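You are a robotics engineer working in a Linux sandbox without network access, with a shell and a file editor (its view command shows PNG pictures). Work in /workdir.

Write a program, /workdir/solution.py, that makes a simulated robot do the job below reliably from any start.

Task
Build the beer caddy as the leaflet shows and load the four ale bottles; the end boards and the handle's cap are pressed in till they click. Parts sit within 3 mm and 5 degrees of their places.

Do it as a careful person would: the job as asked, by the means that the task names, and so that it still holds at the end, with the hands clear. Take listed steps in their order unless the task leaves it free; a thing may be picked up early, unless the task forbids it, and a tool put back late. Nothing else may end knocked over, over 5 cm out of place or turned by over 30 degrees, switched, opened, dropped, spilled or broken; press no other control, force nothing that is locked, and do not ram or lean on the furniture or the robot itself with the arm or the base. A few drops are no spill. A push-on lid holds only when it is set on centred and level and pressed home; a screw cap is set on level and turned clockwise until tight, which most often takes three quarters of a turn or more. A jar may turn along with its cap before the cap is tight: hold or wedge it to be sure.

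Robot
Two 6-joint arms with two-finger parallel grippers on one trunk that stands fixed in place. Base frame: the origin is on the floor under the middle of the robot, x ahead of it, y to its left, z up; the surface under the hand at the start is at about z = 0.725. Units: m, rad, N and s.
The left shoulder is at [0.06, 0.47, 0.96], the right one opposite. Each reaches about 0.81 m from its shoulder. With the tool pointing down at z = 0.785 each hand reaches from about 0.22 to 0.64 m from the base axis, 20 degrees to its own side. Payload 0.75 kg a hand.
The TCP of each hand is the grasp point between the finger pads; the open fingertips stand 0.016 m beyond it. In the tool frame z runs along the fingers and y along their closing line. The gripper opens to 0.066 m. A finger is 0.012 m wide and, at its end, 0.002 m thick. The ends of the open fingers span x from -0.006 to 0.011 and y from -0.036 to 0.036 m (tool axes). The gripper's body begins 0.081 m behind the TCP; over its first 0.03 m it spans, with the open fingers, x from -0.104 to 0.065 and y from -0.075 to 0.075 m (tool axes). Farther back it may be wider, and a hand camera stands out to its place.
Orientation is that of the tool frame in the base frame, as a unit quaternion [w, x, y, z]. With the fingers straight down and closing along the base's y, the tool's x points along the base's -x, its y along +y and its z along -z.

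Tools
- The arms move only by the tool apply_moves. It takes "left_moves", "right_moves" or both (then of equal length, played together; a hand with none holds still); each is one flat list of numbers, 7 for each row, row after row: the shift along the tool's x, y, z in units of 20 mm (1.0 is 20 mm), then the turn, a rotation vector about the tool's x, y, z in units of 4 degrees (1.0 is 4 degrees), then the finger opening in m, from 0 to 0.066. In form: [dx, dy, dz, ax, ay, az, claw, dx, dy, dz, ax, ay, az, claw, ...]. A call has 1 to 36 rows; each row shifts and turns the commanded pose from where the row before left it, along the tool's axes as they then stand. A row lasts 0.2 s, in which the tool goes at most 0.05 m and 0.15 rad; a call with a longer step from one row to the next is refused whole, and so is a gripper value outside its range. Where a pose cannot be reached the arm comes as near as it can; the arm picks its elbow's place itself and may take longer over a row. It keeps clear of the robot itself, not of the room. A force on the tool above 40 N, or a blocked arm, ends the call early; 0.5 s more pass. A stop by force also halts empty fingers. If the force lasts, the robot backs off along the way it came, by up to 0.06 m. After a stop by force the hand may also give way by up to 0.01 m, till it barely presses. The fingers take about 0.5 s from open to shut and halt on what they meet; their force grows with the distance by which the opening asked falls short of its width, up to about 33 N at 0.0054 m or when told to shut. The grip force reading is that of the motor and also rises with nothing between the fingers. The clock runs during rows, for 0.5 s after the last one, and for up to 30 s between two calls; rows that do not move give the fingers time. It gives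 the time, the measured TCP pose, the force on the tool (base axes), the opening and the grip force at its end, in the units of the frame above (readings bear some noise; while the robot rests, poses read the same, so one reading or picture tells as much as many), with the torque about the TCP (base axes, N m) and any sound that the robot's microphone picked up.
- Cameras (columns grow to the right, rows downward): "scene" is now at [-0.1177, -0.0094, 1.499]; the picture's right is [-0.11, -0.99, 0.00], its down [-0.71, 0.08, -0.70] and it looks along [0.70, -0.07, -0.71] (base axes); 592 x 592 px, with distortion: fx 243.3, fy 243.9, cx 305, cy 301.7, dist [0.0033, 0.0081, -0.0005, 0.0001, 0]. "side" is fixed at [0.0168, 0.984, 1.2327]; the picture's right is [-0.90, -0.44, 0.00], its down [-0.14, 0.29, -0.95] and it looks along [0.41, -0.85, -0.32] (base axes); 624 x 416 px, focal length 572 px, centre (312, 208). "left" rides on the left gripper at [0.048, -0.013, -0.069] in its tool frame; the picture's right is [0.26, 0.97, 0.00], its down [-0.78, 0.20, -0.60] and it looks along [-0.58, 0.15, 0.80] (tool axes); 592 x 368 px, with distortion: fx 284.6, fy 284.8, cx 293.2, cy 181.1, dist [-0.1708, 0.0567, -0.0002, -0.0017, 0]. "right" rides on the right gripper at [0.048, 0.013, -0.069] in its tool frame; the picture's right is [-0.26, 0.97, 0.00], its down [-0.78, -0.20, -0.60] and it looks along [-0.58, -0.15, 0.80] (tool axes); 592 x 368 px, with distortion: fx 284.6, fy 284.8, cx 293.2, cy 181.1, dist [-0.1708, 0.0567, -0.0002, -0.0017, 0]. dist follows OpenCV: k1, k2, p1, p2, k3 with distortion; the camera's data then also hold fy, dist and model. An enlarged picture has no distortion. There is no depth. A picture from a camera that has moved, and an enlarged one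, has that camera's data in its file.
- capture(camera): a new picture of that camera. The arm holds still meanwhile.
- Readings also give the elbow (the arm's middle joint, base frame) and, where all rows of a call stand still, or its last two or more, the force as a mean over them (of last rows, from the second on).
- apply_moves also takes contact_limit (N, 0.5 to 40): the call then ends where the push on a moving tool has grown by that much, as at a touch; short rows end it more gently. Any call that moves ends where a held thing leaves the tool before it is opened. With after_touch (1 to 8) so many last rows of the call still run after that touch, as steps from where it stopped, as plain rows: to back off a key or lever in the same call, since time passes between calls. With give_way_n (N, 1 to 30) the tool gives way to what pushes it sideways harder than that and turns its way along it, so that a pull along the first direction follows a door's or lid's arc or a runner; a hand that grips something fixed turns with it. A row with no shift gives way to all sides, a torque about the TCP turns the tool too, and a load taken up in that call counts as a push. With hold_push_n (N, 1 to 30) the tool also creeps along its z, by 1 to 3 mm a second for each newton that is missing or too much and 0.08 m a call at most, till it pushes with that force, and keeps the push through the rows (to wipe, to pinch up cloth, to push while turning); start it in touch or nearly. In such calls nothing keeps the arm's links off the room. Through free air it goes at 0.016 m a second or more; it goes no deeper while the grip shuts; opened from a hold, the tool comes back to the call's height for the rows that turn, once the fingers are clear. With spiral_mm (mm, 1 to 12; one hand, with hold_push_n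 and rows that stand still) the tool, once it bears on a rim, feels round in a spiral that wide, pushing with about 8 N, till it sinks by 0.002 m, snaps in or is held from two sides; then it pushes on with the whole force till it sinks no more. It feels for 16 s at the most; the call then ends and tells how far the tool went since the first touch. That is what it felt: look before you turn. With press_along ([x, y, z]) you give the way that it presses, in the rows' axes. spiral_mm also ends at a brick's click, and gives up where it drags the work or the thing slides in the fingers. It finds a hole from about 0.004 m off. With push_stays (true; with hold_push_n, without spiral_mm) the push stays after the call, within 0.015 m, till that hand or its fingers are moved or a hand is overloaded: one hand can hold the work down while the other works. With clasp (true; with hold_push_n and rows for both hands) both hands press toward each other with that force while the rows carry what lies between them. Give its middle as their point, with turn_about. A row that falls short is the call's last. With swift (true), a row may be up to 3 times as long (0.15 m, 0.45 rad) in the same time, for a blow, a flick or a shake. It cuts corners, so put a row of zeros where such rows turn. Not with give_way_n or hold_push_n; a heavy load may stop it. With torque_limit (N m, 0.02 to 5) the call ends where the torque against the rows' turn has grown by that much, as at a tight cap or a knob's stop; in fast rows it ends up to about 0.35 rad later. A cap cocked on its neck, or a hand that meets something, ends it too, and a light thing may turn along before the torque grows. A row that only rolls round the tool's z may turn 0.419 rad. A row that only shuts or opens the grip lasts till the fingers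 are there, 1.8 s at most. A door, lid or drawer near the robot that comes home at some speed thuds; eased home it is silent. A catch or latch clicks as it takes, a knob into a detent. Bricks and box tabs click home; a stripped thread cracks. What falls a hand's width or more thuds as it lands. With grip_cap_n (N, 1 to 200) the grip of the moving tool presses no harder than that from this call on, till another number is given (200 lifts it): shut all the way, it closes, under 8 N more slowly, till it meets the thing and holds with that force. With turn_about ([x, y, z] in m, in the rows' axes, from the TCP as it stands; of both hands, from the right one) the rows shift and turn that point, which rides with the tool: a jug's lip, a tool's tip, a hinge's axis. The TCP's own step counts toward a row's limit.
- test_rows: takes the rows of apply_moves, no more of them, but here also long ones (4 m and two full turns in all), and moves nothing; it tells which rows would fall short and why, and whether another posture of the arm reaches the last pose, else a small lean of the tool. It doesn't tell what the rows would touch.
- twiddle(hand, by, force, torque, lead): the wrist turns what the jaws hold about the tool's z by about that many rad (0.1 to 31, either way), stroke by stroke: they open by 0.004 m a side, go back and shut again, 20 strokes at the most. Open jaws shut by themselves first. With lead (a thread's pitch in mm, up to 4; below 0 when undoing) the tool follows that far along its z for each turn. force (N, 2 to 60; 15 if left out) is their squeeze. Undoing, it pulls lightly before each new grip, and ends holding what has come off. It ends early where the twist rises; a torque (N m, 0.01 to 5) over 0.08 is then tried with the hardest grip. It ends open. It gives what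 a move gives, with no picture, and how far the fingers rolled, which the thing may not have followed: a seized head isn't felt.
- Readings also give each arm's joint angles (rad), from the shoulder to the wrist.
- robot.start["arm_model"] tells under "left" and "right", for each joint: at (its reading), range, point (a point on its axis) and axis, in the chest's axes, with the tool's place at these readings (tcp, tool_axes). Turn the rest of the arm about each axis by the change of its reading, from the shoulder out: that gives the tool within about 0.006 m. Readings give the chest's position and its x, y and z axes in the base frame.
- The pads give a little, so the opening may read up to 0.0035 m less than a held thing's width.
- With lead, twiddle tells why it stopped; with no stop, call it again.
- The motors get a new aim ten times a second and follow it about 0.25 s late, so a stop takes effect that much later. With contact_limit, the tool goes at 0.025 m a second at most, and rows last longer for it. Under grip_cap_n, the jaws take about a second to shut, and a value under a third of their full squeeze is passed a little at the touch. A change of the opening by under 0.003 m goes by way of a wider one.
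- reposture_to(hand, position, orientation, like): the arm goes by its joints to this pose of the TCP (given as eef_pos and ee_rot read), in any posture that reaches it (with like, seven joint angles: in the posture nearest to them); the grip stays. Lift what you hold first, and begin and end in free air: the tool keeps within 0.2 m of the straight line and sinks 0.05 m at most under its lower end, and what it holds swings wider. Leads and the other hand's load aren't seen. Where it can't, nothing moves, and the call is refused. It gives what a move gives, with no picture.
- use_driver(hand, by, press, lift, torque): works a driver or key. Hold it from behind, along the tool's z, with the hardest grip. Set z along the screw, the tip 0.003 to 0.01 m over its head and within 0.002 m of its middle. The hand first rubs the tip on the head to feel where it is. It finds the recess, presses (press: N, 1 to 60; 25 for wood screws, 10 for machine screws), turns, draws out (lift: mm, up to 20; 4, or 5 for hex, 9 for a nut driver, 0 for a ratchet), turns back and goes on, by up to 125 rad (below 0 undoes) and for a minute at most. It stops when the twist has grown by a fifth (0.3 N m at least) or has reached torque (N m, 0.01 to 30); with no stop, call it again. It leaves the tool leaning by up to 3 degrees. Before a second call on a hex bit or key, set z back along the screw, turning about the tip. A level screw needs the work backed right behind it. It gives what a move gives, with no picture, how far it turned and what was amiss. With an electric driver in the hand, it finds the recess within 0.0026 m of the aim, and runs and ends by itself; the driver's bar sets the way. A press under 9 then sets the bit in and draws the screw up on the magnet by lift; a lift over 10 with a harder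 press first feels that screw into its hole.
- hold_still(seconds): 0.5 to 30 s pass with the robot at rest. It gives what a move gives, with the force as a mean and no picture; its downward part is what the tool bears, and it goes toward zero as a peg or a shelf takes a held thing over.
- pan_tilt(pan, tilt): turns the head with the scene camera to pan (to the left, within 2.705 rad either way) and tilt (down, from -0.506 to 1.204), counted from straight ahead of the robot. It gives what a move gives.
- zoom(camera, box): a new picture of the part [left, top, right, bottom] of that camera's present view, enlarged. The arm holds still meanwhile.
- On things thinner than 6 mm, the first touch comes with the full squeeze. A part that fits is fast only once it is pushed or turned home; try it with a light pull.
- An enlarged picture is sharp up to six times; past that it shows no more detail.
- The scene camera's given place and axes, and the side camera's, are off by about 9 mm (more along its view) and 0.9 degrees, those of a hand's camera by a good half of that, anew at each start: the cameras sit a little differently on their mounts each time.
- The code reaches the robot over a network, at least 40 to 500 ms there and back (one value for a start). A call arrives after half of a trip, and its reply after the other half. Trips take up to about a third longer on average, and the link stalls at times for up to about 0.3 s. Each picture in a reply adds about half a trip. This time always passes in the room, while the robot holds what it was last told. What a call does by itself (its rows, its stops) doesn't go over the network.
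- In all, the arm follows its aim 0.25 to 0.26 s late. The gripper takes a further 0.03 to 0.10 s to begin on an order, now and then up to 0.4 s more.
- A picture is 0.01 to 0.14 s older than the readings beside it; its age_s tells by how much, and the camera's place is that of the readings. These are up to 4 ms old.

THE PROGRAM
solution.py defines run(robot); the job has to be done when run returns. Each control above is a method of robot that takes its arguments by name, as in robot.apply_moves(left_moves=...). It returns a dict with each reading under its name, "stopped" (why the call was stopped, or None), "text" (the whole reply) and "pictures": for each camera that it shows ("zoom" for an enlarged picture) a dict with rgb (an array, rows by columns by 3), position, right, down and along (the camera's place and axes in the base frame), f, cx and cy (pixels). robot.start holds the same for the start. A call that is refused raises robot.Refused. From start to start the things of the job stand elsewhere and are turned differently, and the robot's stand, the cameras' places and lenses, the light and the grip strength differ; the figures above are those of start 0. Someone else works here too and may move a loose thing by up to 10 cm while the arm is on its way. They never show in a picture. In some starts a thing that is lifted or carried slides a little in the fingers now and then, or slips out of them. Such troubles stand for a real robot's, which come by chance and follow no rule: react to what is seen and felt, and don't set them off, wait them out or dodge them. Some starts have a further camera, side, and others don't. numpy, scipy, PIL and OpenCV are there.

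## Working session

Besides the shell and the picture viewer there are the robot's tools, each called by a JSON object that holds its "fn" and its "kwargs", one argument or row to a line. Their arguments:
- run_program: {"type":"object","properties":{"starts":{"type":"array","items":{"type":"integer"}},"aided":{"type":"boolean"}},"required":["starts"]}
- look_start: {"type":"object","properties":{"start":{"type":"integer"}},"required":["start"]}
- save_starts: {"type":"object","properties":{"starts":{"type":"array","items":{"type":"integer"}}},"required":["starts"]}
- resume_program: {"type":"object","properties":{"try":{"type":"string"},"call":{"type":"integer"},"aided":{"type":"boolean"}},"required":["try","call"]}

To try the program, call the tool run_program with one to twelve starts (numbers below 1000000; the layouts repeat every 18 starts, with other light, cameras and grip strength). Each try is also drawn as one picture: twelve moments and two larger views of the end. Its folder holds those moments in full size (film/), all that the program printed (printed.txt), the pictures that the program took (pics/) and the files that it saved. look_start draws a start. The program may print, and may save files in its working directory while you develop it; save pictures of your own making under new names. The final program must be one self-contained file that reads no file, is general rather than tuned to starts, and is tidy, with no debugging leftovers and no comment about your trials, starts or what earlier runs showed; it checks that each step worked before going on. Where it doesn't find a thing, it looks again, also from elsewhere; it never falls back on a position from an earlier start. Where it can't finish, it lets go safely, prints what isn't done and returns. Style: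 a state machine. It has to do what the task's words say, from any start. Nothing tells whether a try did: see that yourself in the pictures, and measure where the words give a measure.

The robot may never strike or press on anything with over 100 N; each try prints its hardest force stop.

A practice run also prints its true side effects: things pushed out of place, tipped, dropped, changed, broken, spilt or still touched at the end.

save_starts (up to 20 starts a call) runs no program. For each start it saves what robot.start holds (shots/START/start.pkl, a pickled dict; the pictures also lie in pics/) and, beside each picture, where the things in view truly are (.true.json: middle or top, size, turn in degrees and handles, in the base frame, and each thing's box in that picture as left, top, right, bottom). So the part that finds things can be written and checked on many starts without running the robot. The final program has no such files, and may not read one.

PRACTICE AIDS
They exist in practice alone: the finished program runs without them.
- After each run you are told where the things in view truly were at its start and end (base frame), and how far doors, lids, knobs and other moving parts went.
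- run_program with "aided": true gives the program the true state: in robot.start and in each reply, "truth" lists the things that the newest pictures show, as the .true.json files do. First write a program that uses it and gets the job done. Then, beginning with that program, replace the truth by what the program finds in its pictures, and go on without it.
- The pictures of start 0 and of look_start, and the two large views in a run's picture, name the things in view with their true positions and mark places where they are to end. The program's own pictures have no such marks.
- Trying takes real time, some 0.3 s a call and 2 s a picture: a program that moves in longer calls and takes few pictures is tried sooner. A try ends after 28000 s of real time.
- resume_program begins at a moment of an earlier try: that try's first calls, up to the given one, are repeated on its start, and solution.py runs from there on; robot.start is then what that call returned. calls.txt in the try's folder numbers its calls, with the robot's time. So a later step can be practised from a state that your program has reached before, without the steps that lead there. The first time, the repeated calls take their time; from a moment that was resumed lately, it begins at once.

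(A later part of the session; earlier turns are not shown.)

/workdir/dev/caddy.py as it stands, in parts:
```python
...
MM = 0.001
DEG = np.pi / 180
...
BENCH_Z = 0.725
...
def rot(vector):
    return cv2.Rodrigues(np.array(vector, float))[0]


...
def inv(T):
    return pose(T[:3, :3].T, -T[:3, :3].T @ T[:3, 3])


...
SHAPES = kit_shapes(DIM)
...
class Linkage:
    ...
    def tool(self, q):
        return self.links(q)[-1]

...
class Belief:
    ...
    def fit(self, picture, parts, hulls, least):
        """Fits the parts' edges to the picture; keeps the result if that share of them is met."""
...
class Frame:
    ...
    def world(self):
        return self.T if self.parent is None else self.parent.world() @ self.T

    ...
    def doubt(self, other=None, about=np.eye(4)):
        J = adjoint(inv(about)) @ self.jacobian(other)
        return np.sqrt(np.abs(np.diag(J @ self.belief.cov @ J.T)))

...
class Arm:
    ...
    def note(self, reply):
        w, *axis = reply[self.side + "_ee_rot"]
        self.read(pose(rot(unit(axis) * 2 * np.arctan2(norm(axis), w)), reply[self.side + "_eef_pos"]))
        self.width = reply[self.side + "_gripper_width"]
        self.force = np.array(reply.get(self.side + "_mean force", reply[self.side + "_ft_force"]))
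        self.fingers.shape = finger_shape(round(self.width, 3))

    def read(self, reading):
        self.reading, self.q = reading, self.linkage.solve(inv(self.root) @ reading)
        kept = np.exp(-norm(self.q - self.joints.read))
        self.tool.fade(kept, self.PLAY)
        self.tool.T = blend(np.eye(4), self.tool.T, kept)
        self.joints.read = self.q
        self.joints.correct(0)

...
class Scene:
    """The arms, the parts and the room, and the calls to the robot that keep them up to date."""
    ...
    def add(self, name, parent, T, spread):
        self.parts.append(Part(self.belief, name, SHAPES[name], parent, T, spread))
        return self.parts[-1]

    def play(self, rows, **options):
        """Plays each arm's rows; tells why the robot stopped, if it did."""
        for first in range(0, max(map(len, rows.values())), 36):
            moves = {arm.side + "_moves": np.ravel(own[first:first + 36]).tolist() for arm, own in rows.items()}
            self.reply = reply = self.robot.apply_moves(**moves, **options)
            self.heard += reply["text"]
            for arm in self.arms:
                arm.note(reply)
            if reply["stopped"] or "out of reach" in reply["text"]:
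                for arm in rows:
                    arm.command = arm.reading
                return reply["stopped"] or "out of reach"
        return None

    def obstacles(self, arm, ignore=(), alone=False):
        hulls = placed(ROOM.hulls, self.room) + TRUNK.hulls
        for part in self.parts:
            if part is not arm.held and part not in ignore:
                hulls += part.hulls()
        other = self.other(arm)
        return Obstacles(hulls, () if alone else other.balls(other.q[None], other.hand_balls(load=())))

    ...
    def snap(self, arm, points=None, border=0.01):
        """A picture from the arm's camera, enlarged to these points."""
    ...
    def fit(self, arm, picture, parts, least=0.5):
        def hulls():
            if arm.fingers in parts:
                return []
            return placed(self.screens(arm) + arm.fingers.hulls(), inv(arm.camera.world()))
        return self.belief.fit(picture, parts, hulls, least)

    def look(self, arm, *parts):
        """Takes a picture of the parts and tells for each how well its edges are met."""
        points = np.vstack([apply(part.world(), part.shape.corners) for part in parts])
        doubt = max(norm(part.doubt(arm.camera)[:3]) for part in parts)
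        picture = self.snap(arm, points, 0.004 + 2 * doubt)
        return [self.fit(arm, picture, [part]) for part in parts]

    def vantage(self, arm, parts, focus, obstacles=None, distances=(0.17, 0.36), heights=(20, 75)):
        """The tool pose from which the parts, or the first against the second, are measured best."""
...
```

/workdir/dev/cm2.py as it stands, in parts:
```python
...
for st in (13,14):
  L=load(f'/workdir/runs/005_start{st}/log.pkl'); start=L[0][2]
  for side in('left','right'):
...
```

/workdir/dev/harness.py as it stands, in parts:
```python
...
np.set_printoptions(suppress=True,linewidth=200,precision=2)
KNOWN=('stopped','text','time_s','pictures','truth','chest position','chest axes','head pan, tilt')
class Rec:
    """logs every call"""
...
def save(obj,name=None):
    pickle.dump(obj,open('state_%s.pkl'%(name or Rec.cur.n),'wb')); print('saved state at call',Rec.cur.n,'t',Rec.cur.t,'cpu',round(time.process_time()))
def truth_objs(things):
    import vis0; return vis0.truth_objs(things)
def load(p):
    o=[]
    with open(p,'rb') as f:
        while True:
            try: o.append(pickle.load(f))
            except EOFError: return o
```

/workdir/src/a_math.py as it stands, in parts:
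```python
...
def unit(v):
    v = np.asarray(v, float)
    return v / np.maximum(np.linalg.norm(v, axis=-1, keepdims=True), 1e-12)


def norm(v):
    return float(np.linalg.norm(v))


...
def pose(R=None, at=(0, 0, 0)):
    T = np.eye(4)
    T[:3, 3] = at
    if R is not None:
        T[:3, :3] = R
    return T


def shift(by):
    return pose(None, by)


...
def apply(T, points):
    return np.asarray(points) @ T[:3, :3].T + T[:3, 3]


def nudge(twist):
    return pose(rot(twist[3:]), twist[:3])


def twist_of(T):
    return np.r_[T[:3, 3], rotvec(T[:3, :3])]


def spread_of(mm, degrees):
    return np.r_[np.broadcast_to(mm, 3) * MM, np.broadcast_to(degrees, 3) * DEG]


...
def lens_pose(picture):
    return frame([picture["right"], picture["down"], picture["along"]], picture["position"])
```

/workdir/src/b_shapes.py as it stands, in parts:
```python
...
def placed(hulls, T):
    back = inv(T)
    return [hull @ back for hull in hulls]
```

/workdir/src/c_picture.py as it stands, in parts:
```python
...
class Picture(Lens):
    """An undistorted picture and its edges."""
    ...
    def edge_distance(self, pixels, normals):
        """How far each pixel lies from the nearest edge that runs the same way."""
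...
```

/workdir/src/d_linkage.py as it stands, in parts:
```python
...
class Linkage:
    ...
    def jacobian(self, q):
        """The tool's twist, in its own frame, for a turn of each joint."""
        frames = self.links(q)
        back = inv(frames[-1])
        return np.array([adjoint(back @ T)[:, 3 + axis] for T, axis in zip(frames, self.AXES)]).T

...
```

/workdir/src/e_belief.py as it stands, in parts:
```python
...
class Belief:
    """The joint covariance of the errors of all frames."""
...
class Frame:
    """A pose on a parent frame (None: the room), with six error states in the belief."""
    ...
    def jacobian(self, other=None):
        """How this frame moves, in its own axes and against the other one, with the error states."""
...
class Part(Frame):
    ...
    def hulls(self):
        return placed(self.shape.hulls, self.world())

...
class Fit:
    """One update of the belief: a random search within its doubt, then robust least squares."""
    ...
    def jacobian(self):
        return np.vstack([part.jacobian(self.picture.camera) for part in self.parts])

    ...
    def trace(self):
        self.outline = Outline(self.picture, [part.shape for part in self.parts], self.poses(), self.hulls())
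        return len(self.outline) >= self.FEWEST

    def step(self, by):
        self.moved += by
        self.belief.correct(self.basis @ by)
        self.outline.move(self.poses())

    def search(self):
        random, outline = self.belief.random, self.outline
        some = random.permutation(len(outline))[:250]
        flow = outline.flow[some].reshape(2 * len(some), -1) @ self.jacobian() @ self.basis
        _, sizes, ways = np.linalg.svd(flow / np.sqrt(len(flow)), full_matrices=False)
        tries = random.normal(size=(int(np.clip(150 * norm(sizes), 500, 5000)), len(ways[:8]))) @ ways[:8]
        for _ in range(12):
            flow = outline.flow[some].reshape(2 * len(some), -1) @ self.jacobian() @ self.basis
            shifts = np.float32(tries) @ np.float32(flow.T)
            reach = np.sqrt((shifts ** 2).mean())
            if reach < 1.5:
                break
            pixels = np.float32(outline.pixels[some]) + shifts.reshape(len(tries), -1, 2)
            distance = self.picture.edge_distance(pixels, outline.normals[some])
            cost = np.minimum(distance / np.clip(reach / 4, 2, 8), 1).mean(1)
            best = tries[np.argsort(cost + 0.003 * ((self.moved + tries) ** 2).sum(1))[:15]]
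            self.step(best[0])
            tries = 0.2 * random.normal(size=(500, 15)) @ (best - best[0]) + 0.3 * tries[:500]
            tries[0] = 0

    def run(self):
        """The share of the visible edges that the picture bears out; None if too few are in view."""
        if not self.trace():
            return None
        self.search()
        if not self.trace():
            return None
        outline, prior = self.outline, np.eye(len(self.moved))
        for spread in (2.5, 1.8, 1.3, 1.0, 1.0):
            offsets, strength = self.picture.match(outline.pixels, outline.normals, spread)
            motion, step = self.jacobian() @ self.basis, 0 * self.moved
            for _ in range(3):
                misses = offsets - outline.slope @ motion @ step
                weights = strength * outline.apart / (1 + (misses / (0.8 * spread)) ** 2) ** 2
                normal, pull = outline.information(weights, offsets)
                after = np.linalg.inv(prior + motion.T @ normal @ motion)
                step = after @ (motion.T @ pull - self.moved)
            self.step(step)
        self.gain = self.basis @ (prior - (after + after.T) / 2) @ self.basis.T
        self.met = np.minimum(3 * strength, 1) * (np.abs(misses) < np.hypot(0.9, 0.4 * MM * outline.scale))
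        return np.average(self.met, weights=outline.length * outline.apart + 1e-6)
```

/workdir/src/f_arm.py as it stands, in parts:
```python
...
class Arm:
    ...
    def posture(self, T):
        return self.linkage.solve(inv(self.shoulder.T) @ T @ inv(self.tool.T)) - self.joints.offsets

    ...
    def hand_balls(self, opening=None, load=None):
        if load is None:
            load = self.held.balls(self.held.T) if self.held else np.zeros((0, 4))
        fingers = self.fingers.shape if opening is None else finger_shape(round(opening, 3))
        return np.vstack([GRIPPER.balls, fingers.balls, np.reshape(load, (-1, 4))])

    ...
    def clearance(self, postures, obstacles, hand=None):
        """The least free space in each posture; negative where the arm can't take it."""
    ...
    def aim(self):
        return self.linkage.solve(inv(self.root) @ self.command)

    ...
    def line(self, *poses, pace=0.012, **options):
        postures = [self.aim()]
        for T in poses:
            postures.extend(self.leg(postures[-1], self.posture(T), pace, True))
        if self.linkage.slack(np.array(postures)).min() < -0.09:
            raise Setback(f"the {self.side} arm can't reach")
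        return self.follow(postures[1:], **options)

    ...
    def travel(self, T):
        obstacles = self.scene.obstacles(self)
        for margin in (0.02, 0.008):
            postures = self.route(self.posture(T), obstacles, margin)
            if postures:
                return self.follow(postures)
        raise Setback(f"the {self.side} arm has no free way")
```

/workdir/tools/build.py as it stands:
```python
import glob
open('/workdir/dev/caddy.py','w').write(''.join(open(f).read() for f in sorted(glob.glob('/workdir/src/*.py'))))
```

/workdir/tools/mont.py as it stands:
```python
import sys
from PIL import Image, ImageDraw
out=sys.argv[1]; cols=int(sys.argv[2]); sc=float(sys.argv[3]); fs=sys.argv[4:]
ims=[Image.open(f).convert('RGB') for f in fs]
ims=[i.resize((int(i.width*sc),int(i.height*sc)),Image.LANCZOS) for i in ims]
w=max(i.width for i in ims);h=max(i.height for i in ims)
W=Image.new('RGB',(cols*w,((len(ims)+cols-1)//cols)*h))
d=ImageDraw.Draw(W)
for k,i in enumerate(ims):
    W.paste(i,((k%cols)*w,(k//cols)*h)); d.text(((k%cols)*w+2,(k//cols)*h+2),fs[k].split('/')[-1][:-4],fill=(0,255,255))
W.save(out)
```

```bash
cd /workdir/dev && mkdir -p /tmp/t && cat > t1.py <<'EOF'
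from harness import *
os.chdir('/tmp/t')
st=int(sys.argv[1]); L=load(f'/workdir/runs/005_start{st}/log.pkl')
class R: start=L[0][2]
S=Scene(R)
for k,T in truth_objs(R.start['truth']): S.add(k,None,T,spread_of((2,2,.5),(.3,.3,1)) if k not in('handle',) else spread_of(3,1))
arms={a.side:a for a in S.arms}; cnt={'left':0,'right':0}
VERBOSE[0]=False
for n,k,r in L[1:]:
    if n=='apply_moves':
        for a in S.arms: a.note(r)
    if n=='zoom' and k['camera'] in arms:
        a=arms[k['camera']]; d=r['pictures']['zoom']; a.read(lens_pose(d)@inv(a.mount)); pic=Picture(d,a.camera); cnt[a.side]+=1; pic.tag=cnt[a.side]+100*(a.side=='right'); t=time.time()
        C0=a.camera.world(); db=a.camera.doubt(S.parts[0])
        if cnt[a.side]<=2: print('group',S.fit(a,pic,S.parts))
        o=[(p.name,S.fit(a,pic,[p])) for p in sorted(S.parts,key=lambda p:['base','board','rack','slat','handle','bottle','cap'].index(p.name))]
        print(a.side[0],pic.tag,round(time.time()-t,1),twist_of(inv(C0)@a.camera.world())*1e3,' '.join('%s %.2f'%(n[:3],s) for n,s in o if s is not None))
for a in S.arms: print(a.joints.offsets*1e3,twist_of(inv(a.mount)@a.camera.T)*1e3,twist_of(inv(a.root)@a.shoulder.T)*1e3)
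EOF
python3 t1.py 14
```

```text
group 0.23708471581216672
l 1 0.6 [0. 0. 0. 0. 0. 0.] bas 0.21 boa 0.21 sla 0.34 sla 0.24 han 0.10 bot 0.43 bot 0.32 cap 0.05
group 0.23163734088192786
l 2 0.5 [0. 0. 0. 0. 0. 0.] bas 0.20 boa 0.26 sla 0.30 han 0.46 bot 0.32 bot 0.42 cap 0.13
l 3 0.3 [ -5.09  -7.69  10.39 -12.56 -90.12   7.99] bas 0.23 sla 0.34 sla 0.71 han 0.45 bot 0.20 bot 0.22 bot 0.31 cap 0.22
l 4 0.2 [ -2.52  -1.33  -1.17  10.65   8.11 -17.73] bas 0.16 boa 0.26 boa 0.25 sla 0.31 sla 0.24 bot 0.33 bot 0.76 cap 0.20
l 5 0.2 [ 4.7   0.82 -7.56 -9.4   0.75 10.42] bas 0.21 boa 0.08 sla 0.58 sla 0.42 bot 0.25 bot 0.14 cap 0.15
l 6 0.2 [ 0.73  1.27 -1.55 -0.7  -4.14 -1.72] bas 0.19 boa 0.32 boa 0.27 sla 0.29 sla 0.25 han 0.59 bot 0.11 bot 0.00 bot 0.21 cap 0.30
l 7 0.2 [-5.51 -4.51 -3.72 -6.74 -2.31 -0.15] bas 0.31 boa 0.50 sla 0.13 sla 0.61 han 0.31 bot 0.19 bot 0.48 cap 0.19
l 8 0.2 [-0.09 -0.15  0.74  4.39 -0.43  2.32] bas 0.15 boa 0.39 boa 0.20 sla 0.62 sla 0.32 cap 0.23
l 9 0.2 [ 3.33 -1.21 -2.25 -6.55 -2.42  2.96] bas 0.25 boa 0.15 boa 0.23 sla 0.62 sla 0.14 bot 0.26 bot 0.64 bot 0.12 cap 0.24
l 10 0.2 [-3.05  3.94  2.07 -1.69 -3.08 -3.48] bas 0.16 boa 0.36 sla 0.73 sla 0.36 han 0.40 bot 0.25 bot 0.13 cap 0.19
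l 11 0.2 [0. 0. 0. 0. 0. 0.] bas 0.18 boa 0.27 boa 0.20 sla 0.29 sla 0.37 han 0.19 bot 0.47 cap 0.25
l 12 0.2 [ 0.94 -0.3  -0.05 -2.98 -3.54 -2.77] bas 0.18 boa 0.43 boa 0.53 sla 0.28 sla 0.40 han 0.41 bot 0.31 bot 0.25 bot 0.43 cap 0.22
l 13 0.2 [ 0.87  0.36  0.99  1.21 -1.87 -2.77] bas 0.16 boa 0.25 boa 0.19 sla 0.62 sla 0.72 bot 0.28 cap 0.19
l 14 0.2 [-0.5  -0.33 -2.26 -1.5  -0.45  1.23] bas 0.32 sla 0.28 sla 0.49 han 0.69 bot 0.34 bot 0.28 bot 0.32 bot 0.51 cap 0.11
l 15 0.2 [0. 0. 0. 0. 0. 0.] bas 0.24 boa 0.32 boa 0.19 sla 0.28 sla 0.37 han 0.43 bot 0.19 cap 0.18
l 16 0.2 [0. 0. 0. 0. 0. 0.] bas 0.23 boa 0.24 boa 0.28 sla 0.29 sla 0.30 han 0.47 bot 0.24 bot 0.30 cap 0.24
l 17 0.2 [-0.76 -1.66 -0.97  2.68  3.16  7.32] bas 0.23 rac 0.49 sla 0.53 han 0.21 bot 0.34 bot 0.27 bot 0.31 cap 0.22
l 18 0.2 [0. 0. 0. 0. 0. 0.] bas 0.28 boa 0.13 boa 0.25 rac 0.38 sla 0.22 sla 0.36 han 0.38 bot 0.37 bot 0.24 bot 0.28 cap 0.28
l 19 0.2 [ 1.79  1.29 -0.05 -3.16 -1.18 -0.55] bas 0.25 boa 0.41 boa 0.57 rac 0.35 sla 0.13 sla 0.42 han 0.36 bot 0.46 bot 0.49 cap 0.20
l 20 0.2 [0. 0. 0. 0. 0. 0.] bas 0.21 boa 0.29 boa 0.27 sla 0.20 sla 0.16 han 0.05 cap 0.26
l 21 0.2 [0. 0. 0. 0. 0. 0.] bas 0.30 boa 0.36 boa 0.22 rac 0.24 sla 0.42 han 0.06 bot 0.27 bot 0.13 bot 0.22 cap 0.28
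l 22 0.2 [0. 0. 0. 0. 0. 0.] bas 0.25 sla 0.29 bot 0.28 bot 0.37 bot 0.28
group 0.7978970201755275
r 101 0.4 [ -2.96   1.42  -1.73  37.25   7.95 -58.3 ] bas 0.97 boa 0.26 boa 0.93 sla 0.31 sla 0.18 han 0.87 bot 0.77 cap 0.90
group 0.7804110347133107
r 102 0.3 [ 1.71 -0.79 -0.37  0.57 -7.28  1.  ] bas 0.97 boa 0.37 boa 0.86 rac 0.85 sla 0.27 sla 0.38 han 0.94 bot 0.88 cap 0.85
r 103 0.2 [-0.39 -0.15 -0.22  0.86 -2.   -1.37] bas 0.99 boa 0.40 boa 0.87 rac 0.80 sla 0.37 sla 0.38 han 0.97 bot 0.72 cap 0.91
r 104 0.2 [-1.36  0.73  0.59  0.98  1.52 -0.17] bas 0.98 boa 0.41 boa 0.95 rac 0.91 sla 0.19 sla 0.28 bot 0.72 bot 0.91 bot 0.84 cap 0.82
r 105 0.2 [-0.05  0.42 -0.51  0.57  0.28  0.5 ] bas 0.99 boa 0.40 boa 0.92 rac 0.88 sla 0.27 sla 0.34 han 0.94 bot 0.95 cap 0.80
r 106 0.1 [-0.48 -0.17  0.46  0.54  0.47 -0.77] bas 0.99 boa 0.47 boa 0.99 rac 0.86 sla 0.28 sla 0.54 han 0.94 bot 0.75 cap 0.85
r 107 0.1 [-0.64  0.32  0.27 -0.53 -0.26  1.85] bas 0.99 boa 0.40 boa 0.93 sla 0.00 sla 0.42 bot 0.83 bot 0.67 bot 0.73 cap 0.73
r 108 0.1 [-0.03  0.01 -0.1   1.1  -1.62  0.63] bas 0.95 boa 0.42 sla 0.30 bot 0.83 bot 0.69 bot 0.79
r 109 0.1 [ 1.33  0.3   0.3  -1.14  2.19 -0.89] bas 0.99 boa 0.30 boa 0.93 sla 0.34 sla 0.27 han 0.80 cap 0.94
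r 110 0.1 [ 0.91 -0.19  0.17 -2.9   0.25  0.75] bas 0.99 boa 0.31 boa 0.90 sla 0.27 sla 0.37 han 0.97 bot 0.89 cap 0.75
r 111 0.1 [ 0.21 -0.1   0.19 -0.86  1.67  2.86] bas 0.99 sla 0.32 sla 0.35 han 0.87 bot 0.63 bot 0.35 cap 0.88
r 112 0.1 [-0.59  0.11  0.21  0.97 -1.94  0.78] bas 1.00 bot 0.87 bot 0.26
r 113 0.1 [ 2.44 -0.95 -0.   -1.03  1.59  0.3 ] bas 0.99 boa 0.12 boa 0.80 sla 0.20 sla 0.22 bot 0.90 cap 0.86
r 114 0.1 [-0.67 -0.75 -0.43  0.94 -1.13 -0.5 ] bas 0.99 sla 0.16 han 0.55 bot 0.83 bot 0.80 cap 0.89
r 115 0.1 [ 0.9  -0.91  0.2   0.97 -3.55 -0.34] bas 0.96 bot 0.80 bot 0.92 cap 0.95
r 116 0.1 [ 0.36 -0.16 -0.08 -0.1   0.27  0.18] bas 1.00 boa 0.95 rac 0.95 bot 0.75 bot 0.68 cap 0.84
r 117 0.1 [ 0.37 -0.52  0.06  0.85  0.18  0.44] bas 0.99 boa 0.99 bot 0.92 bot 0.34 cap 0.96
r 118 0.1 [-0.07  0.09  0.01  0.41 -0.45  0.21] bas 0.99 sla 0.12 han 0.64 bot 0.78 bot 0.58 cap 0.91
r 119 0.2 [ 0.28 -0.27  0.15 -0.48 -1.56 -1.13] bas 0.98 boa 0.19 boa 0.98 rac 0.99 sla 0.44 sla 0.35 han 0.91 bot 0.75 bot 0.91 cap 0.80
r 120 0.1 [ 1.97 -1.32 -0.48  0.95 -3.67 -0.34] bas 0.96 boa 0.02 boa 0.89 rac 0.98 sla 0.14 sla 0.29 han 0.86 bot 0.70 bot 0.51 cap 0.66
r 121 0.1 [ 0.07  0.3  -0.28  4.44  3.04  1.18] bas 0.99 boa 0.34 boa 0.85 rac 0.93 bot 0.82 bot 0.29 cap 0.83
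r 122 0.2 [-1.3   0.1  -0.63  1.87  1.61 -0.74] bas 0.98 boa 0.90 rac 0.93 bot 0.70 bot 0.46 bot 0.43 bot 0.93 cap 0.76
[  1.15   0.21  26.47  60.95 -25.4  -67.02] [ -5.53  -1.72 -14.93 -20.38   3.54   3.94] [ 3.64  2.41 -0.74 -2.92  3.47  0.2 ]
[  0.97  -5.6    0.93 -21.16  39.04 -52.19] [ 3.48 -0.79 -3.28  4.45 -2.16  4.15] [ 4.98  4.08 -0.07 -2.92  5.54  0.18]
```

```bash
cd /workdir && python3 tools/mont.py pics/m.png 2 0.55 /tmp/t/ov/001.jpg /tmp/t/ov/002.jpg /tmp/t/ov/101.jpg /tmp/t/ov/122.jpg
```

```text
(no output)
```

View /workdir/pics/m.png

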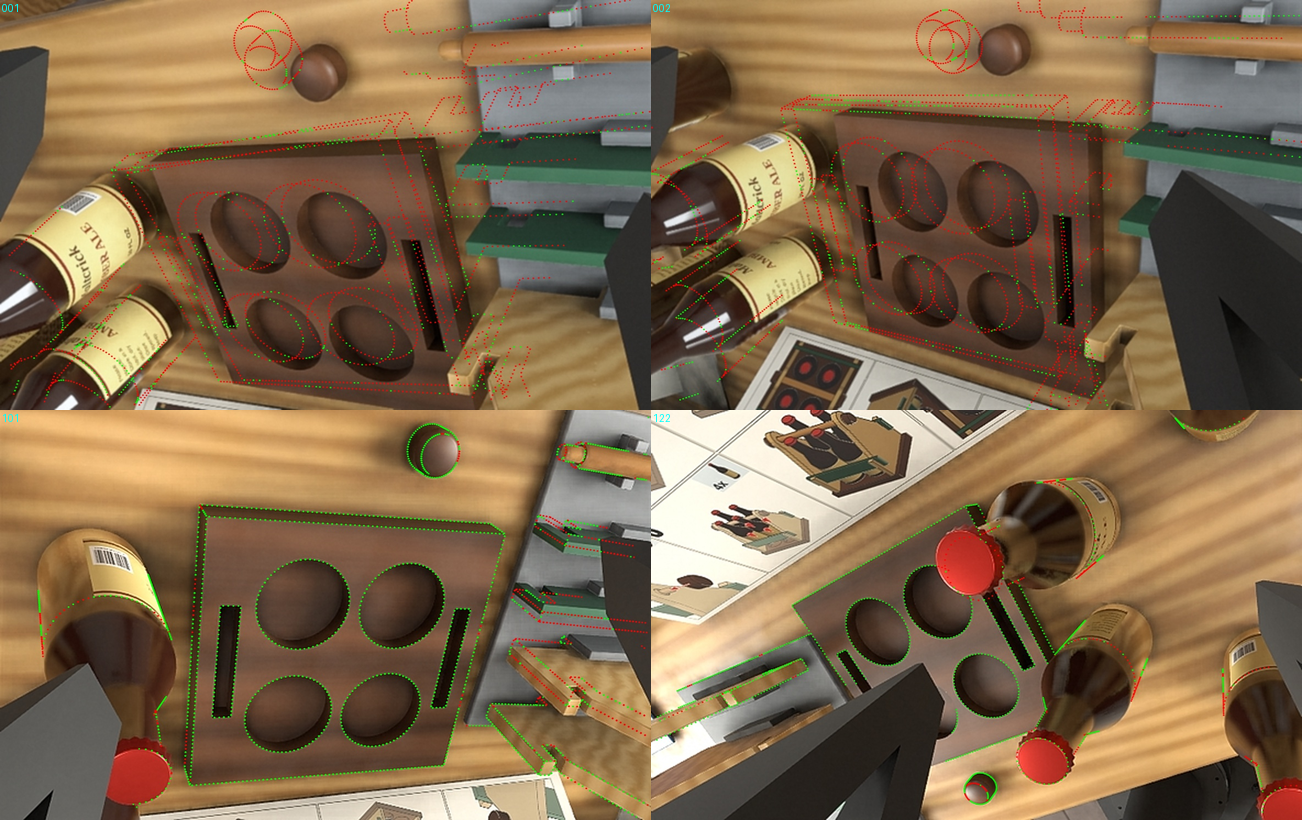

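```bash
cd /workdir && python3 - <<'EOF'
s=open('src/e_belief.py').read()
a=s.index('    def search(self):'); b=s.index('    def run(self):')
s=s[:a]+'''    def search(self, widest):
        """Anneals a swarm of guesses, up to widest pixels off, on the distances to the picture's edges."""
        random, outline = self.belief.random, self.outline
        some = random.permutation(len(outline))[:220]
        flow = outline.flow[some].reshape(2 * len(some), -1) @ self.jacobian() @ self.basis
        _, sizes, ways = np.linalg.svd(flow / np.sqrt(len(some)), full_matrices=False)
        sizes, ways = sizes[sizes > 0.7][:9], ways[sizes > 0.7][:9]
        reach = np.minimum(sizes, widest)
        if norm(reach) < 2:
            return
        flow, pixels = np.float32(ways @ flow.T), np.float32(outline.pixels[some])
        count = int(np.clip(60 * np.prod(np.maximum(reach / 3, 1)), 600, 40000))
        swarm = random.normal(size=(count, len(ways))) * 1.3 * reach / sizes
        for level in 12 * 0.72 ** np.arange(7):
            if level > 2 * norm(reach):
                continue
            for used, kept in ((45, 1500), (220, int(10 * level))):
                if len(swarm) > kept:
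                    shifts = (np.float32(swarm) @ flow[:, :2 * used]).reshape(len(swarm), -1, 2)
                    distance = self.picture.edge_distance(pixels[:used] + shifts, outline.normals[some[:used]])
                    surprise = ((swarm + ways @ self.moved) ** 2).sum(1)
                    swarm = swarm[np.argsort(np.minimum(distance / level, 1).mean(1) + 0.003 * surprise)[:kept]]
            best, young = swarm[0], np.repeat(swarm, 1200 // len(swarm), 0)
            swarm = np.vstack([swarm, young + random.normal(size=young.shape) / np.hypot(1.5, 2.5 * sizes / level)])
        self.step(best @ ways)

'''+s[b:]
s=s.replace('''        if not self.trace():
            return None
        self.search()
        if not self.trace():
''','''        for widest in (np.inf, 4):
            if self.trace():
                self.search(widest)
        if not self.trace():
''')
open('src/e_belief.py','w').write(s)
EOF
python3 tools/build.py; cd dev; cat > t2.py <<'EOF'
from harness import *
from kin0 import read_pose
os.chdir('/tmp/t'); Fit.run=__import__('harness')._run
rs=np.random.default_rng(1); res=[]
for sc in pickle.load(open('/workdir/dev/fit3.pkl','rb')):
    for i,v in enumerate(sc['views']):
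        if v['cam'] not in('left','right'): continue
        B=Belief(); sp=spread_of(9,3); cam=Frame(B,None,v['C']@nudge(rs.normal(size=6)*sp),sp)
        P=[Part(B,k,SHAPES[k],None,T,spread_of(.3,.1)) for k,T,_ in sc['objs']]
        pic=Picture(v['p'],cam); t=time.time()
        s=B.fit(pic,[p for p in P if p.name in sys.argv[1:]],lambda:v['hulls']+placed([h for p in P for h in p.hulls()],inv(cam.T)),0)
        e=norm(twist_of(inv(v['C'])@cam.T)[3:])*1e3; res.append((s or 0,e,time.time()-t))
        if e>8: print(sc['st'],i,s,e)
res=np.array(res); print(len(res),np.percentile(res[res[:,1]<8],[0,5,50,95,100],axis=0))
EOF
python3 t2.py base;  python3 t1.py 14 | cut -c1-200
```

```text
131 [[0.83 0.28 0.11]
 [0.91 0.48 0.11]
 [0.99 1.49 0.13]
 [1.   3.89 0.14]
 [1.   6.95 0.21]]
group 0.22445485946578111
l 1 0.9 [0. 0. 0. 0. 0. 0.] bas 0.19 boa 0.18 boa 0.15 sla 0.24 sla 0.11 han 0.23 bot 0.40 bot 0.37 cap 0.11
group 0.2134498976273369
l 2 0.8 [0. 0. 0. 0. 0. 0.] bas 0.20 boa 0.23 sla 0.19 han 0.48 bot 0.30 bot 0.27 bot 0.30 cap 0.19
l 3 0.5 [0. 0. 0. 0. 0. 0.] bas 0.22 sla 0.15 sla 0.31 han 0.11 bot 0.21 bot 0.19 cap 0.13
l 4 0.5 [0. 0. 0. 0. 0. 0.] bas 0.25 boa 0.23 boa 0.50 sla 0.27 sla 0.30 han 0.14 cap 0.31
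l 5 0.5 [0. 0. 0. 0. 0. 0.] bas 0.19 boa 0.30 sla 0.16 sla 0.34 han 0.30 cap 0.07
l 6 0.5 [0. 0. 0. 0. 0. 0.] bas 0.22 boa 0.18 boa 0.19 sla 0.28 sla 0.21 han 0.31 cap 0.38
l 7 0.5 [0. 0. 0. 0. 0. 0.] bas 0.24 boa 0.26 sla 0.22 sla 0.17 han 0.16 bot 0.21 cap 0.20
l 8 0.5 [0. 0. 0. 0. 0. 0.] bas 0.21 boa 0.13 boa 0.19 sla 0.10 sla 0.29 han 0.30 cap 0.19
l 9 0.5 [ 9.66 -5.64 -7.73 78.61 62.06 31.17] bas 0.21 boa 0.20 boa 0.18 sla 0.22 sla 0.22 han 0.15 bot 0.50 cap 0.25
l 10 0.3 [0. 0. 0. 0. 0. 0.] bas 0.17 boa 0.16 boa 0.14 sla 0.18 sla 0.48 cap 0.09
l 11 0.4 [0. 0. 0. 0. 0. 0.] bas 0.16 boa 0.17 boa 0.28 sla 0.17 sla 0.23 han 0.29 cap 0.13
l 12 0.4 [0. 0. 0. 0. 0. 0.] bas 0.19 boa 0.42 boa 0.21 sla 0.18 sla 0.19 han 0.26 cap 0.12
l 13 0.4 [0. 0. 0. 0. 0. 0.] bas 0.20 boa 0.22 boa 0.32 sla 0.32 sla 0.27 han 0.34 cap 0.10
l 14 0.3 [0. 0. 0. 0. 0. 0.] bas 0.25 sla 0.29 sla 0.15 bot 0.26 bot 0.34 cap 0.08
l 15 0.3 [0. 0. 0. 0. 0. 0.] bas 0.21 boa 0.24 boa 0.24 sla 0.21 sla 0.28 cap 0.11
l 16 0.3 [0. 0. 0. 0. 0. 0.] bas 0.18 boa 0.33 boa 0.23 sla 0.44 sla 0.17
l 17 0.4 [0. 0. 0. 0. 0. 0.] bas 0.18 boa 0.29 boa 0.14 rac 0.04 sla 0.19 sla 0.29 han 0.30 bot 0.48 bot 0.42 cap 0.15
l 18 0.5 [0. 0. 0. 0. 0. 0.] bas 0.20 boa 0.17 boa 0.16 rac 0.00 sla 0.10 sla 0.31 han 0.34 bot 0.49 cap 0.12
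l 19 0.4 [0. 0. 0. 0. 0. 0.] bas 0.26 boa 0.30 boa 0.31 rac 0.33 sla 0.13 sla 0.20 han 0.17 cap 0.06
l 20 0.4 [0. 0. 0. 0. 0. 0.] bas 0.19 boa 0.32 boa 0.17 sla 0.28 sla 0.18 han 0.03
l 21 0.5 [0. 0. 0. 0. 0. 0.] bas 0.18 boa 0.22 boa 0.14 rac 0.02 sla 0.37 sla 0.12 han 0.16
l 22 0.3 [0. 0. 0. 0. 0. 0.] bas 0.19 boa 0.23 boa 0.22 bot 0.24 bot 0.41 cap 0.28
group 0.9157742747803086
r 101 0.4 [ -2.13   0.99  -1.65  35.95   6.19 -57.48] bas 0.97 boa 0.97 boa 0.93 sla 0.79 sla 0.82 han 0.88 bot 0.75 cap 0.90
group 0.9462860534570661
r 102 0.4 [ 1.27  0.16 -0.8   1.87 -5.41  1.39] bas 0.97 boa 0.90 boa 0.91 rac 0.83 sla 0.97 sla 0.95 han 0.96 bot 0.83 cap 0.83
r 103 0.2 [-0.53  0.04 -0.26  1.05 -1.71 -0.94] bas 0.99 boa 0.93 boa 0.94 rac 0.77 sla 0.97 sla 0.97 han 0.98 bot 0.70 bot 0.69 cap 0.89
r 104 0.2 [-0.78  0.09  0.34  0.51  0.22 -0.31] bas 0.98 boa 0.97 boa 0.95 rac 0.83 sla 0.79 sla 0.95 bot 0.71 bot 0.81 bot 0.94 cap 0.82
r 105 0.2 [-0.09  0.34 -0.44  0.39  0.53  0.64] bas 0.99 boa 0.94 boa 0.95 rac 0.89 sla 0.98 sla 0.99 han 0.92 bot 0.89 cap 0.80
r 106 0.2 [-0.59  0.19  0.3   1.02  0.75 -0.92] bas 0.99 boa 0.98 boa 0.98 rac 0.88 sla 0.99 sla 0.99 han 0.93 bot 0.69 cap 0.86
r 107 0.2 [-0.39  0.18  0.42 -0.43 -0.31  2.11] bas 0.99 boa 1.00 boa 0.94 sla 0.87 sla 0.98 bot 0.83 bot 0.65 bot 0.80 cap 0.78
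r 108 0.1 [-0.33 -0.22  0.3   0.9  -0.62  0.75] bas 0.97 boa 0.98 bot 0.84 bot 0.73 bot 0.78
r 109 0.1 [ 1.33  0.43  0.33 -0.98  1.73 -0.9 ] bas 0.99 boa 0.90 boa 0.93 sla 1.00 sla 0.98 han 0.88 cap 0.93
r 110 0.2 [ 0.42 -0.    0.16 -2.42  0.69  0.87] bas 0.99 boa 0.94 boa 0.91 sla 0.97 sla 0.94 han 0.97 bot 0.90 cap 0.75
r 111 0.1 [ 0.2  -0.35  0.17 -1.23  1.1   2.69] bas 0.99 sla 0.96 sla 0.97 han 0.94 bot 0.63 bot 0.99 cap 0.88
r 112 0.1 [-0.69 -0.02  0.31  1.06 -1.3   1.09] bas 1.00 bot 0.87 bot 0.95
r 113 0.1 [ 2.17 -0.29  0.02 -0.34  1.76  0.35] bas 1.00 boa 0.88 boa 0.89 sla 0.98 sla 0.97 bot 0.91 cap 0.86
r 114 0.1 [-0.57 -0.69 -0.32  1.03 -0.88 -0.89] bas 0.99 sla 0.94 han 0.50 bot 0.83 bot 0.90 cap 0.88
r 115 0.1 [ 1.03 -0.98  0.15  0.95 -3.25 -0.1 ] bas 0.96 bot 0.80 bot 0.80 cap 0.94
r 116 0.1 [ 0.39 -0.11 -0.18  0.01 -0.04 -0.15] bas 1.00 boa 0.96 boa 0.96 rac 0.95 bot 0.74 bot 0.94 cap 0.87
r 117 0.1 [ 0.21 -0.69 -0.01  0.25  0.4   0.58] bas 0.99 boa 0.99 bot 0.93 bot 0.79 cap 0.96
r 118 0.1 [-0.27 -0.13  0.27 -0.12 -0.02 -0.05] bas 0.99 sla 0.89 han 0.77 bot 0.79 bot 0.71 cap 0.93
r 119 0.2 [ 0.32 -0.28 -0.11 -0.24 -1.68 -0.8 ] bas 0.98 boa 0.94 boa 0.98 rac 1.00 sla 0.90 sla 0.96 han 0.95 bot 0.75 bot 0.81 cap 0.81
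r 120 0.2 [ 1.7  -1.22 -0.78  1.41 -2.77 -1.28] bas 0.95 boa 1.00 boa 0.91 rac 0.98 sla 0.86 sla 0.94 han 0.88 bot 0.68 bot 0.77 cap 0.64
r 121 0.1 [ 0.15  0.4  -0.09  3.98  2.96  1.19] bas 0.99 boa 0.96 boa 0.72 rac 0.91 sla 0.87 bot 0.84 bot 0.71 cap 0.83
r 122 0.2 [-0.68 -0.01 -0.17  1.41  0.35 -0.16] bas 0.97 boa 0.84 rac 0.93 bot 0.73 bot 0.63 bot 0.78 bot 0.99 cap 0.76
[  -5.6     2.37    1.01 -103.22   25.66   20.63] [-0.53  0.6   0.8  -0.67 -1.96 -1.19] [-0.36 -1.12  0.   -0.58  0.97 -1.03]
[  0.48  -6.21   1.07 -20.91  39.51 -52.22] [ 3.65 -0.88 -3.48  4.15 -2.52  4.69] [ 5.28  4.1  -0.86 -1.64  6.05  0.09]
```

```bash
cd /workdir/dev && python3 - <<'EOF'
from harness import *
L=load(f'/workdir/runs/005_start14/log.pkl')
class R: start=L[0][2]
S=Scene(R)
for a in S.arms: print(a.mount*1e3, a.q, a.linkage.signs)
a=S.left; J=a.linkage.jacobian(a.q)
print(J); print(np.array([twist_of(inv(a.linkage.tool(a.q))@a.linkage.tool(a.q+1e-5*e))/1e-5 for e in np.eye(6)]).T)
EOF
```

```text
[[ 256.23 -776.21 -576.06   47.54]
 [ 966.62  205.86  152.56  -12.62]
 [   0.16 -595.92  803.05  -70.48]
 [   0.      0.      0.   1000.  ]] [0.92 0.35 1.23 0.   1.58 0.91] [-1.  1.  1. -1.  1. -1.]
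[[-256.89 -775.31 -576.98   48.32]
 [ 966.44 -205.85 -153.68   12.86]
 [   0.38 -597.09  802.17  -68.99]
 [   0.      0.      0.   1000.  ]] [ 0.71  0.13  1.44 -0.    1.59  0.71] [1. 1. 1. 1. 1. 1.]
[[-0.36 -0.04  0.12 -0.16  0.12 -0.  ]
 [ 0.28 -0.05  0.16  0.12  0.16 -0.  ]
 [-0.    0.45  0.3  -0.   -0.   -0.  ]
 [ 0.01 -0.79 -0.79 -0.61 -0.79 -0.  ]
 [ 0.02  0.61  0.61 -0.79  0.61 -0.  ]
 [-1.   -0.   -0.   -0.01  0.    1.  ]]
[[ 0.36 -0.04  0.12  0.16  0.12  0.  ]
 [-0.28 -0.05  0.16 -0.12  0.16  0.  ]
 [ 0.    0.45  0.3  -0.   -0.    0.  ]
 [-0.01 -0.79 -0.79  0.61 -0.79  0.  ]
 [-0.02  0.61  0.61  0.79  0.61  0.  ]
 [ 1.   -0.   -0.    0.01  0.   -1.  ]]
```

```bash
cd /workdir && sed -i 's/for T, axis in zip(frames, self.AXES)\]).T$/for T, axis in zip(frames, self.AXES)]).T * self.signs/' src/d_linkage.py && python3 tools/build.py && cd dev && python3 - <<'EOF'
from harness import *
L=load(f'/workdir/runs/005_start14/log.pkl')
class R: start=L[0][2]
S=Scene(R); arms={a.side:a for a in S.arms}; o=[]
for n,k,r in L[1:]:
    if n=='apply_moves':
        for a in S.arms: a.note(r)
    if n=='zoom' and k['camera']=='left':
        a=S.left; o.append(twist_of(inv(a.reading)@lens_pose(r['pictures']['zoom'])@inv(a.mount))*1e3)
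print(np.mean(o,0),np.std(o,0))
for i in range(18): print(i,list(pickle.load(open('../shots/%d/start.pkl'%i,'rb'))['pictures']),end=' ')
EOF
python3 t1.py 14 | cut -c1-200 | sed -n '1,10p;49,50p'
```

```text
[ 0.05 -0.02  0.19 -0.94 -0.32  0.24] [0.28 0.7  0.59 1.88 1.35 1.27]
0 ['scene', 'right', 'left', 'side'] 1 ['scene', 'right', 'left', 'side'] 2 ['scene', 'right', 'left', 'side'] 3 ['scene', 'right', 'left', 'side'] 4 ['scene', 'right', 'left', 'side'] 5 ['scene', 'right', 'left', 'side'] 6 ['scene', 'right', 'left', 'side'] 7 ['scene', 'right', 'left', 'side'] 8 ['scene', 'right', 'left', 'side'] 9 ['scene', 'right', 'left', 'side'] 10 ['scene', 'right', 'left', 'side'] 11 ['scene', 'right', 'left', 'side'] 12 ['scene', 'right', 'left', 'side'] 13 ['scene', 'right', 'left', 'side'] 14 ['scene', 'right', 'left', 'side'] 15 ['scene', 'right', 'left', 'side'] 16 ['scene', 'right', 'left', 'side'] 17 ['scene', 'right', 'left', 'side'] group 0.9272892579807552
l 1 0.5 [ -0.33   3.84   0.68  58.85   7.64 -47.18] bas 0.99 boa 0.98 sla 0.99 sla 1.00 han 0.58 bot 0.88 bot 0.80 cap 0.85
group 0.8887243588524955
l 2 0.3 [-0.34  1.61 -1.38  0.54 -3.32  0.42] bas 0.99 boa 0.94 boa 0.94 sla 1.00 sla 1.00 han 0.31 bot 0.87 bot 0.68 bot 0.80 bot 0.36 cap 0.87
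l 3 0.2 [ 1.02 -1.37 -0.25 -0.56  0.64  0.79] bas 1.00 sla 1.00 han 0.39 bot 0.84 cap 0.87
l 4 0.2 [ 2.65 -3.87  1.   -0.31  0.    1.54] bas 0.99 boa 0.70 boa 0.72 sla 0.97 sla 0.98 han 0.44 bot 0.86 cap 0.92
l 5 0.2 [ 0.97  0.58 -0.3  -0.63 -2.74  2.64] bas 0.99 boa 0.91 boa 0.69 sla 0.96 sla 1.00 han 0.43 bot 0.95 cap 0.88
l 6 0.1 [ 0.75 -0.24  0.6   3.93  1.56 -1.15] bas 0.99 boa 0.84 boa 0.72 sla 0.99 sla 0.97 han 0.37 bot 1.00 cap 1.00
l 7 0.2 [ 0.45  0.46  0.35 -0.33  1.83 -0.96] bas 0.99 boa 0.92 boa 0.71 sla 0.99 sla 0.98 han 0.50 bot 0.83 cap 0.85
l 8 0.2 [ 0.24 -0.3   0.03  1.08  1.52  1.07] bas 0.99 boa 0.95 rac 0.93 sla 0.98 sla 1.00 han 0.42 cap 0.85
[-3.52  6.84 -5.52 41.47 56.49 33.06] [-3.61 -4.35  5.09  3.4  -4.56  6.22] [15.03  8.76 -0.44  2.57 -6.71  0.64]
[  1.91  -1.72  -1.63 -20.6   39.17 -40.17] [ 3.26 -0.96 -3.44  4.46  4.16 -3.94] [ 5.8   3.37  0.33 -2.42  5.06  0.34]
```

```bash
cd /workdir && sed -i 's/                return self.follow(postures)$/                return self.follow(postures + postures[-1:] * 2)/' src/f_arm.py && python3 tools/build.py && cat > dev/exp.py <<'EOF'
from harness import *
def boot(robot):
    robot=Rec(robot); S=Scene(robot)
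    for k,T in truth_objs(robot.start['truth']):
        p=S.add(k,None,T,spread_of((1,1,.3),(.1,.1,.5)) if k not in('handle','rack') else spread_of(4,1))
        if k=='handle': p.T=p.T@shift(Z*-.004)
    for a in S.arms: a.line(shift(Z*.07)@a.tool.world(),pace=.03)
    return S
def get(S,n): return sorted([p for p in S.parts if p.name==n],key=lambda p:p.world()[0,3])
def centre(p): c=apply(p.world(),p.shape.corners); return (c.min(0)+c.max(0))/2
def see(S,a,*parts,focus=None,**k):
    a.travel(S.vantage(a,parts[:2],centre(parts[0]) if focus is None else focus,**k)); return S.look(a,*parts)
def resume(robot,path):
    n=int(re.findall(r'(\d+)\.pkl',path)[0]); Rec(robot,n); return pickle.load(open('/workdir/runs/'+path,'rb'))
def pinch(at,closing,down,tilt):
    z=rot(np.array(closing)*tilt*DEG)@down
    return pose(np.array([np.cross(closing,z),closing,z]).T,np.array(at)*MM)
def rate(S,a,part,grips,dest,opening,lift):
    grips=np.array(grips); hand=a.hand_balls(opening,()); src=part.world(); g=np.full(len(grips),1.); keep=part.parent,part.T
    for T in (src,dest):
        part.parent,part.T=None,T; ob=S.obstacles(a,alone=True)
        for back in(0,.02,.04): g=np.minimum(g,a.clearance(a.posture(T@grips@shift(-Z*back)),ob,hand))
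        g=np.minimum(g,a.clearance(a.posture(shift(Z*lift)@T@grips),S.obstacles(a,[part],True),hand))
    part.parent,part.T=keep
    return g
def show(S,a,tag=''):
    print(tag,'t',Rec.cur.t,'call',Rec.cur.n,'tcp',a.tool.world()[:3,3]*1e3,'F',a.force,'M',S.reply[a.side+'_wrist_torque'],'w',a.width*1e3,'gf',S.reply[a.side+'_grasp_force'],'cmd-read',(a.aim()-a.q)*1e3)
def home(a): s=1 if a.side=='left' else -1; a.travel(pose(rot(-Z*s*.5)@rot(Y*2.9),(.33,.33*s,1.08)))
EOF
cat > solution.py <<'EOF'
import sys; sys.path.insert(0,'/workdir/dev')
from exp import *
def run(robot):
    S=boot(robot); base,=get(S,'base')
    for a in S.arms: home(a)
    for a in S.arms:
        for i in range(3):
            a.travel(S.vantage(a,[base],centre(base),distances=[(.4,.45),(.3,.36),(.2,.36)][i],heights=[(45,70),(50,80),(30,50)][i]))
            pic=S.snap(a)
            if i==0: S.fit(a,pic,[a.fingers])
            S.look(a,base)
            for p in get(S,'board')+get(S,'bottle'): S.fit(a,pic,[p],.7)
        home(a)
    save(S)
    dest=pose(None,(.41,-.02,BENCH_Z))
    for a in S.arms:
        for d in ((41,35,0),(41,-35,0),(-41,35,0),(-41,-35,0)):
            print(a.side,d,rate(S,a,base,[pinch((0,0,15),unit(d),-Z,t)@shift(-Z*.016) for t in range(-40,41,10)],dest,.062,.005)*1e3)
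EOF
```

```text
(no output)
```

{"fn": "run_program", "kwargs": {
  "starts": [0],
  "aided": true
}}

```text
start 0: the program ran to its end; ended at 42 s after 24 calls; force stops 0; side effects: none; picture: runs/010_start0/film.png
truly, at the start (base frame, m): caddy base middle [0.505, -0.047, 0.736], turned -89.0 degrees; caddy slat middle [0.455, 0.195, 0.753], turned -89.0 degrees; caddy slat middle [0.5, 0.195, 0.753], turned -89.0 degrees; caddy handle middle [0.401, 0.188, 0.751], turned 1.0 degrees; ale bottle middle [0.435, -0.204, 0.828], turned -90.0 degrees; ale bottle middle [0.455, -0.314, 0.828], turned -164.0 degrees; ale bottle middle [0.539, -0.2, 0.828], turned -94.0 degrees; ale bottle middle [0.582, -0.294, 0.828], turned -174.0 degrees; caddy end board middle [0.547, 0.196, 0.837], turned 1.0 degrees; caddy end board middle [0.597, 0.196, 0.837], turned 1.0 degrees; handle end cap middle [0.367, -0.261, 0.734], turned 41.0 degrees; mill hopper middle [0.44, -0.425, 0.752], turned -90.0 degrees; mill spindle middle [0.565, -0.43, 0.791], turned -90.0 degrees; spindle rest middle [0.565, -0.43, 0.733], turned -90.0 degrees; parts rack middle [0.495, 0.195, 0.745], turned -89.0 degrees; mill drawer middle [0.428, -0.52, 0.746], turned -90.0 degrees
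truly, at the end (base frame, m): caddy base middle [0.505, -0.047, 0.736], turned -89.0 degrees; caddy slat middle [0.455, 0.195, 0.753], turned -89.0 degrees; caddy slat middle [0.5, 0.195, 0.753], turned -89.0 degrees; caddy handle middle [0.401, 0.188, 0.751], turned 1.0 degrees; ale bottle middle [0.435, -0.204, 0.828], turned -90.0 degrees; ale bottle middle [0.455, -0.314, 0.828], turned -164.0 degrees; ale bottle middle [0.539, -0.2, 0.828], turned -94.0 degrees; ale bottle middle [0.582, -0.294, 0.828], turned -174.0 degrees; caddy end board middle [0.547, 0.196, 0.837], turned 1.0 degrees; caddy end board middle [0.597, 0.196, 0.837], turned 1.0 degrees; handle end cap middle [0.367, -0.261, 0.734], turned 41.0 degrees; whole butter stick middle [0.39, 0.4, 0.747], turned -90.0 degrees; mill hopper middle [0.44, -0.425, 0.752], turned -90.0 degrees; butter board middle [0.39, 0.445, 0.728], turned -90.0 degrees; half butter stick middle [0.39, 0.522, 0.747], turned -90.0 degrees; microwave dish middle [0.49, 0.445, 0.748], turned -90.0 degrees
x and cy of its own': ''}
   fit 20 base n 681 share 0.99 z 4.0 moved [ 1.34  1.57  3.1  -1.37 -9.69 -3.07] doubt [1.3  1.25 1.31 3.69 3.6  2.21]
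   fit 20 board n 24 share 0.99 z 0.9 moved [-0.02 -0.23 -0.02 -0.23  0.09 -2.55] doubt [0.19 0.33 0.33 1.95 1.61 3.32]
   fit 20 board n 0 share None z 0.0 moved [0. 0. 0. 0. 0. 0.] doubt [0.24 0.38 0.35 2.06 1.77 3.66]
   fit 20 bottle n 77 share 0.93 z 1.6 moved [-0.05 -0.46 -0.18 -0.88  0.15  0.02] doubt [0.26 0.48 0.34 2.01 1.78 8.9 ]
   fit 20 bottle n 7 share None z 0.0 moved [0. 0. 0. 0. 0. 0.] doubt [0.26 0.31 0.37 1.83 1.83 8.9 ]
   fit 20 bottle n 67 share 0.54 z 2.2 moved [-0.54  1.22  0.05  1.74 -1.12  0.11] doubt [0.51 0.63 0.35 1.99 1.99 8.9 ]
   fit 20 bottle n 0 share None z 0.0 moved [0. 0. 0. 0. 0. 0.] doubt [0.59 0.81 0.43 2.04 2.08 8.9 ]
   !! call 22 t 36.9 None {'0.87 times; it has an f, cx and cy of its own': ''}
   !! call 23 t 36.9 None {'1.36 times; it has an f, cx and cy of its own': ''}
   fit 23 base n 592 share 0.99 z 2.8 moved [-0.04  1.8   0.54  3.24 -3.52  0.29] doubt [0.72 0.86 0.64 1.72 1.8  1.87]
   fit 23 board n 0 share None z 0.0 moved [0. 0. 0. 0. 0. 0.] doubt [0.18 0.23 0.27 1.78 1.37 1.99]
   fit 23 board n 99 share 0.78 z 0.5 moved [ 0.05  0.07  0.02  0.12 -0.13 -0.97] doubt [0.24 0.37 0.33 1.91 1.69 3.6 ]
   fit 23 bottle n 47 share 0.56 z 2.0 moved [-0.08  0.15 -0.05 -1.15  0.68 -0.06] doubt [0.21 0.31 0.28 1.87 1.48 8.9 ]
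   fit 23 bottle n 0 share None z 0.0 moved [0. 0. 0. 0. 0. 0.] doubt [0.25 0.3  0.32 1.76 1.76 8.9 ]
   fit 23 bottle n 50 share 0.83 z 2.6 moved [-0.55  1.42  0.05  0.84 -0.87  0.09] doubt [0.51 0.63 0.33 1.91 1.91 8.9 ]
   fit 23 bottle n 0 share None z 0.0 moved [0. 0. 0. 0. 0. 0.] doubt [0.59 0.8  0.37 1.93 1.99 8.9 ]
saved state at call 24 t 42.1 cpu 3
left (41, 35, 0) [-1000.     -11.24 -1000.   -1000.   -1000.   -1000.   -1000.   -1000.   -1000.  ]
left (41, -35, 0) [-1000. -1000. -1000. -1000. -1000. -1000. -1000. -1000. -1000.]
left (-41, 35, 0) [-1000. -1000. -1000. -1000. -1000. -1000. -1000. -1000. -1000.]
left (-41, -35, 0) [-1000. -1000. -1000. -1000. -1000. -1000. -1000. -1000. -1000.]
right (41, 35, 0) [-1000. -1000. -1000. -1000. -1000. -1000. -1000. -1000. -1000.]
right (41, -35, 0) [-1000. -1000. -1000. -1000. -1000. -1000. -1000. -1000. -1000.]
right (-41, 35, 0) [-1000.     -11.2     -9.93    -8.67 -1000.   -1000.   -1000.   -1000.   -1000.  ]
right (-41, -35, 0) [-1000. -1000. -1000. -1000. -1000. -1000. -1000. -1000. -1000.]
```

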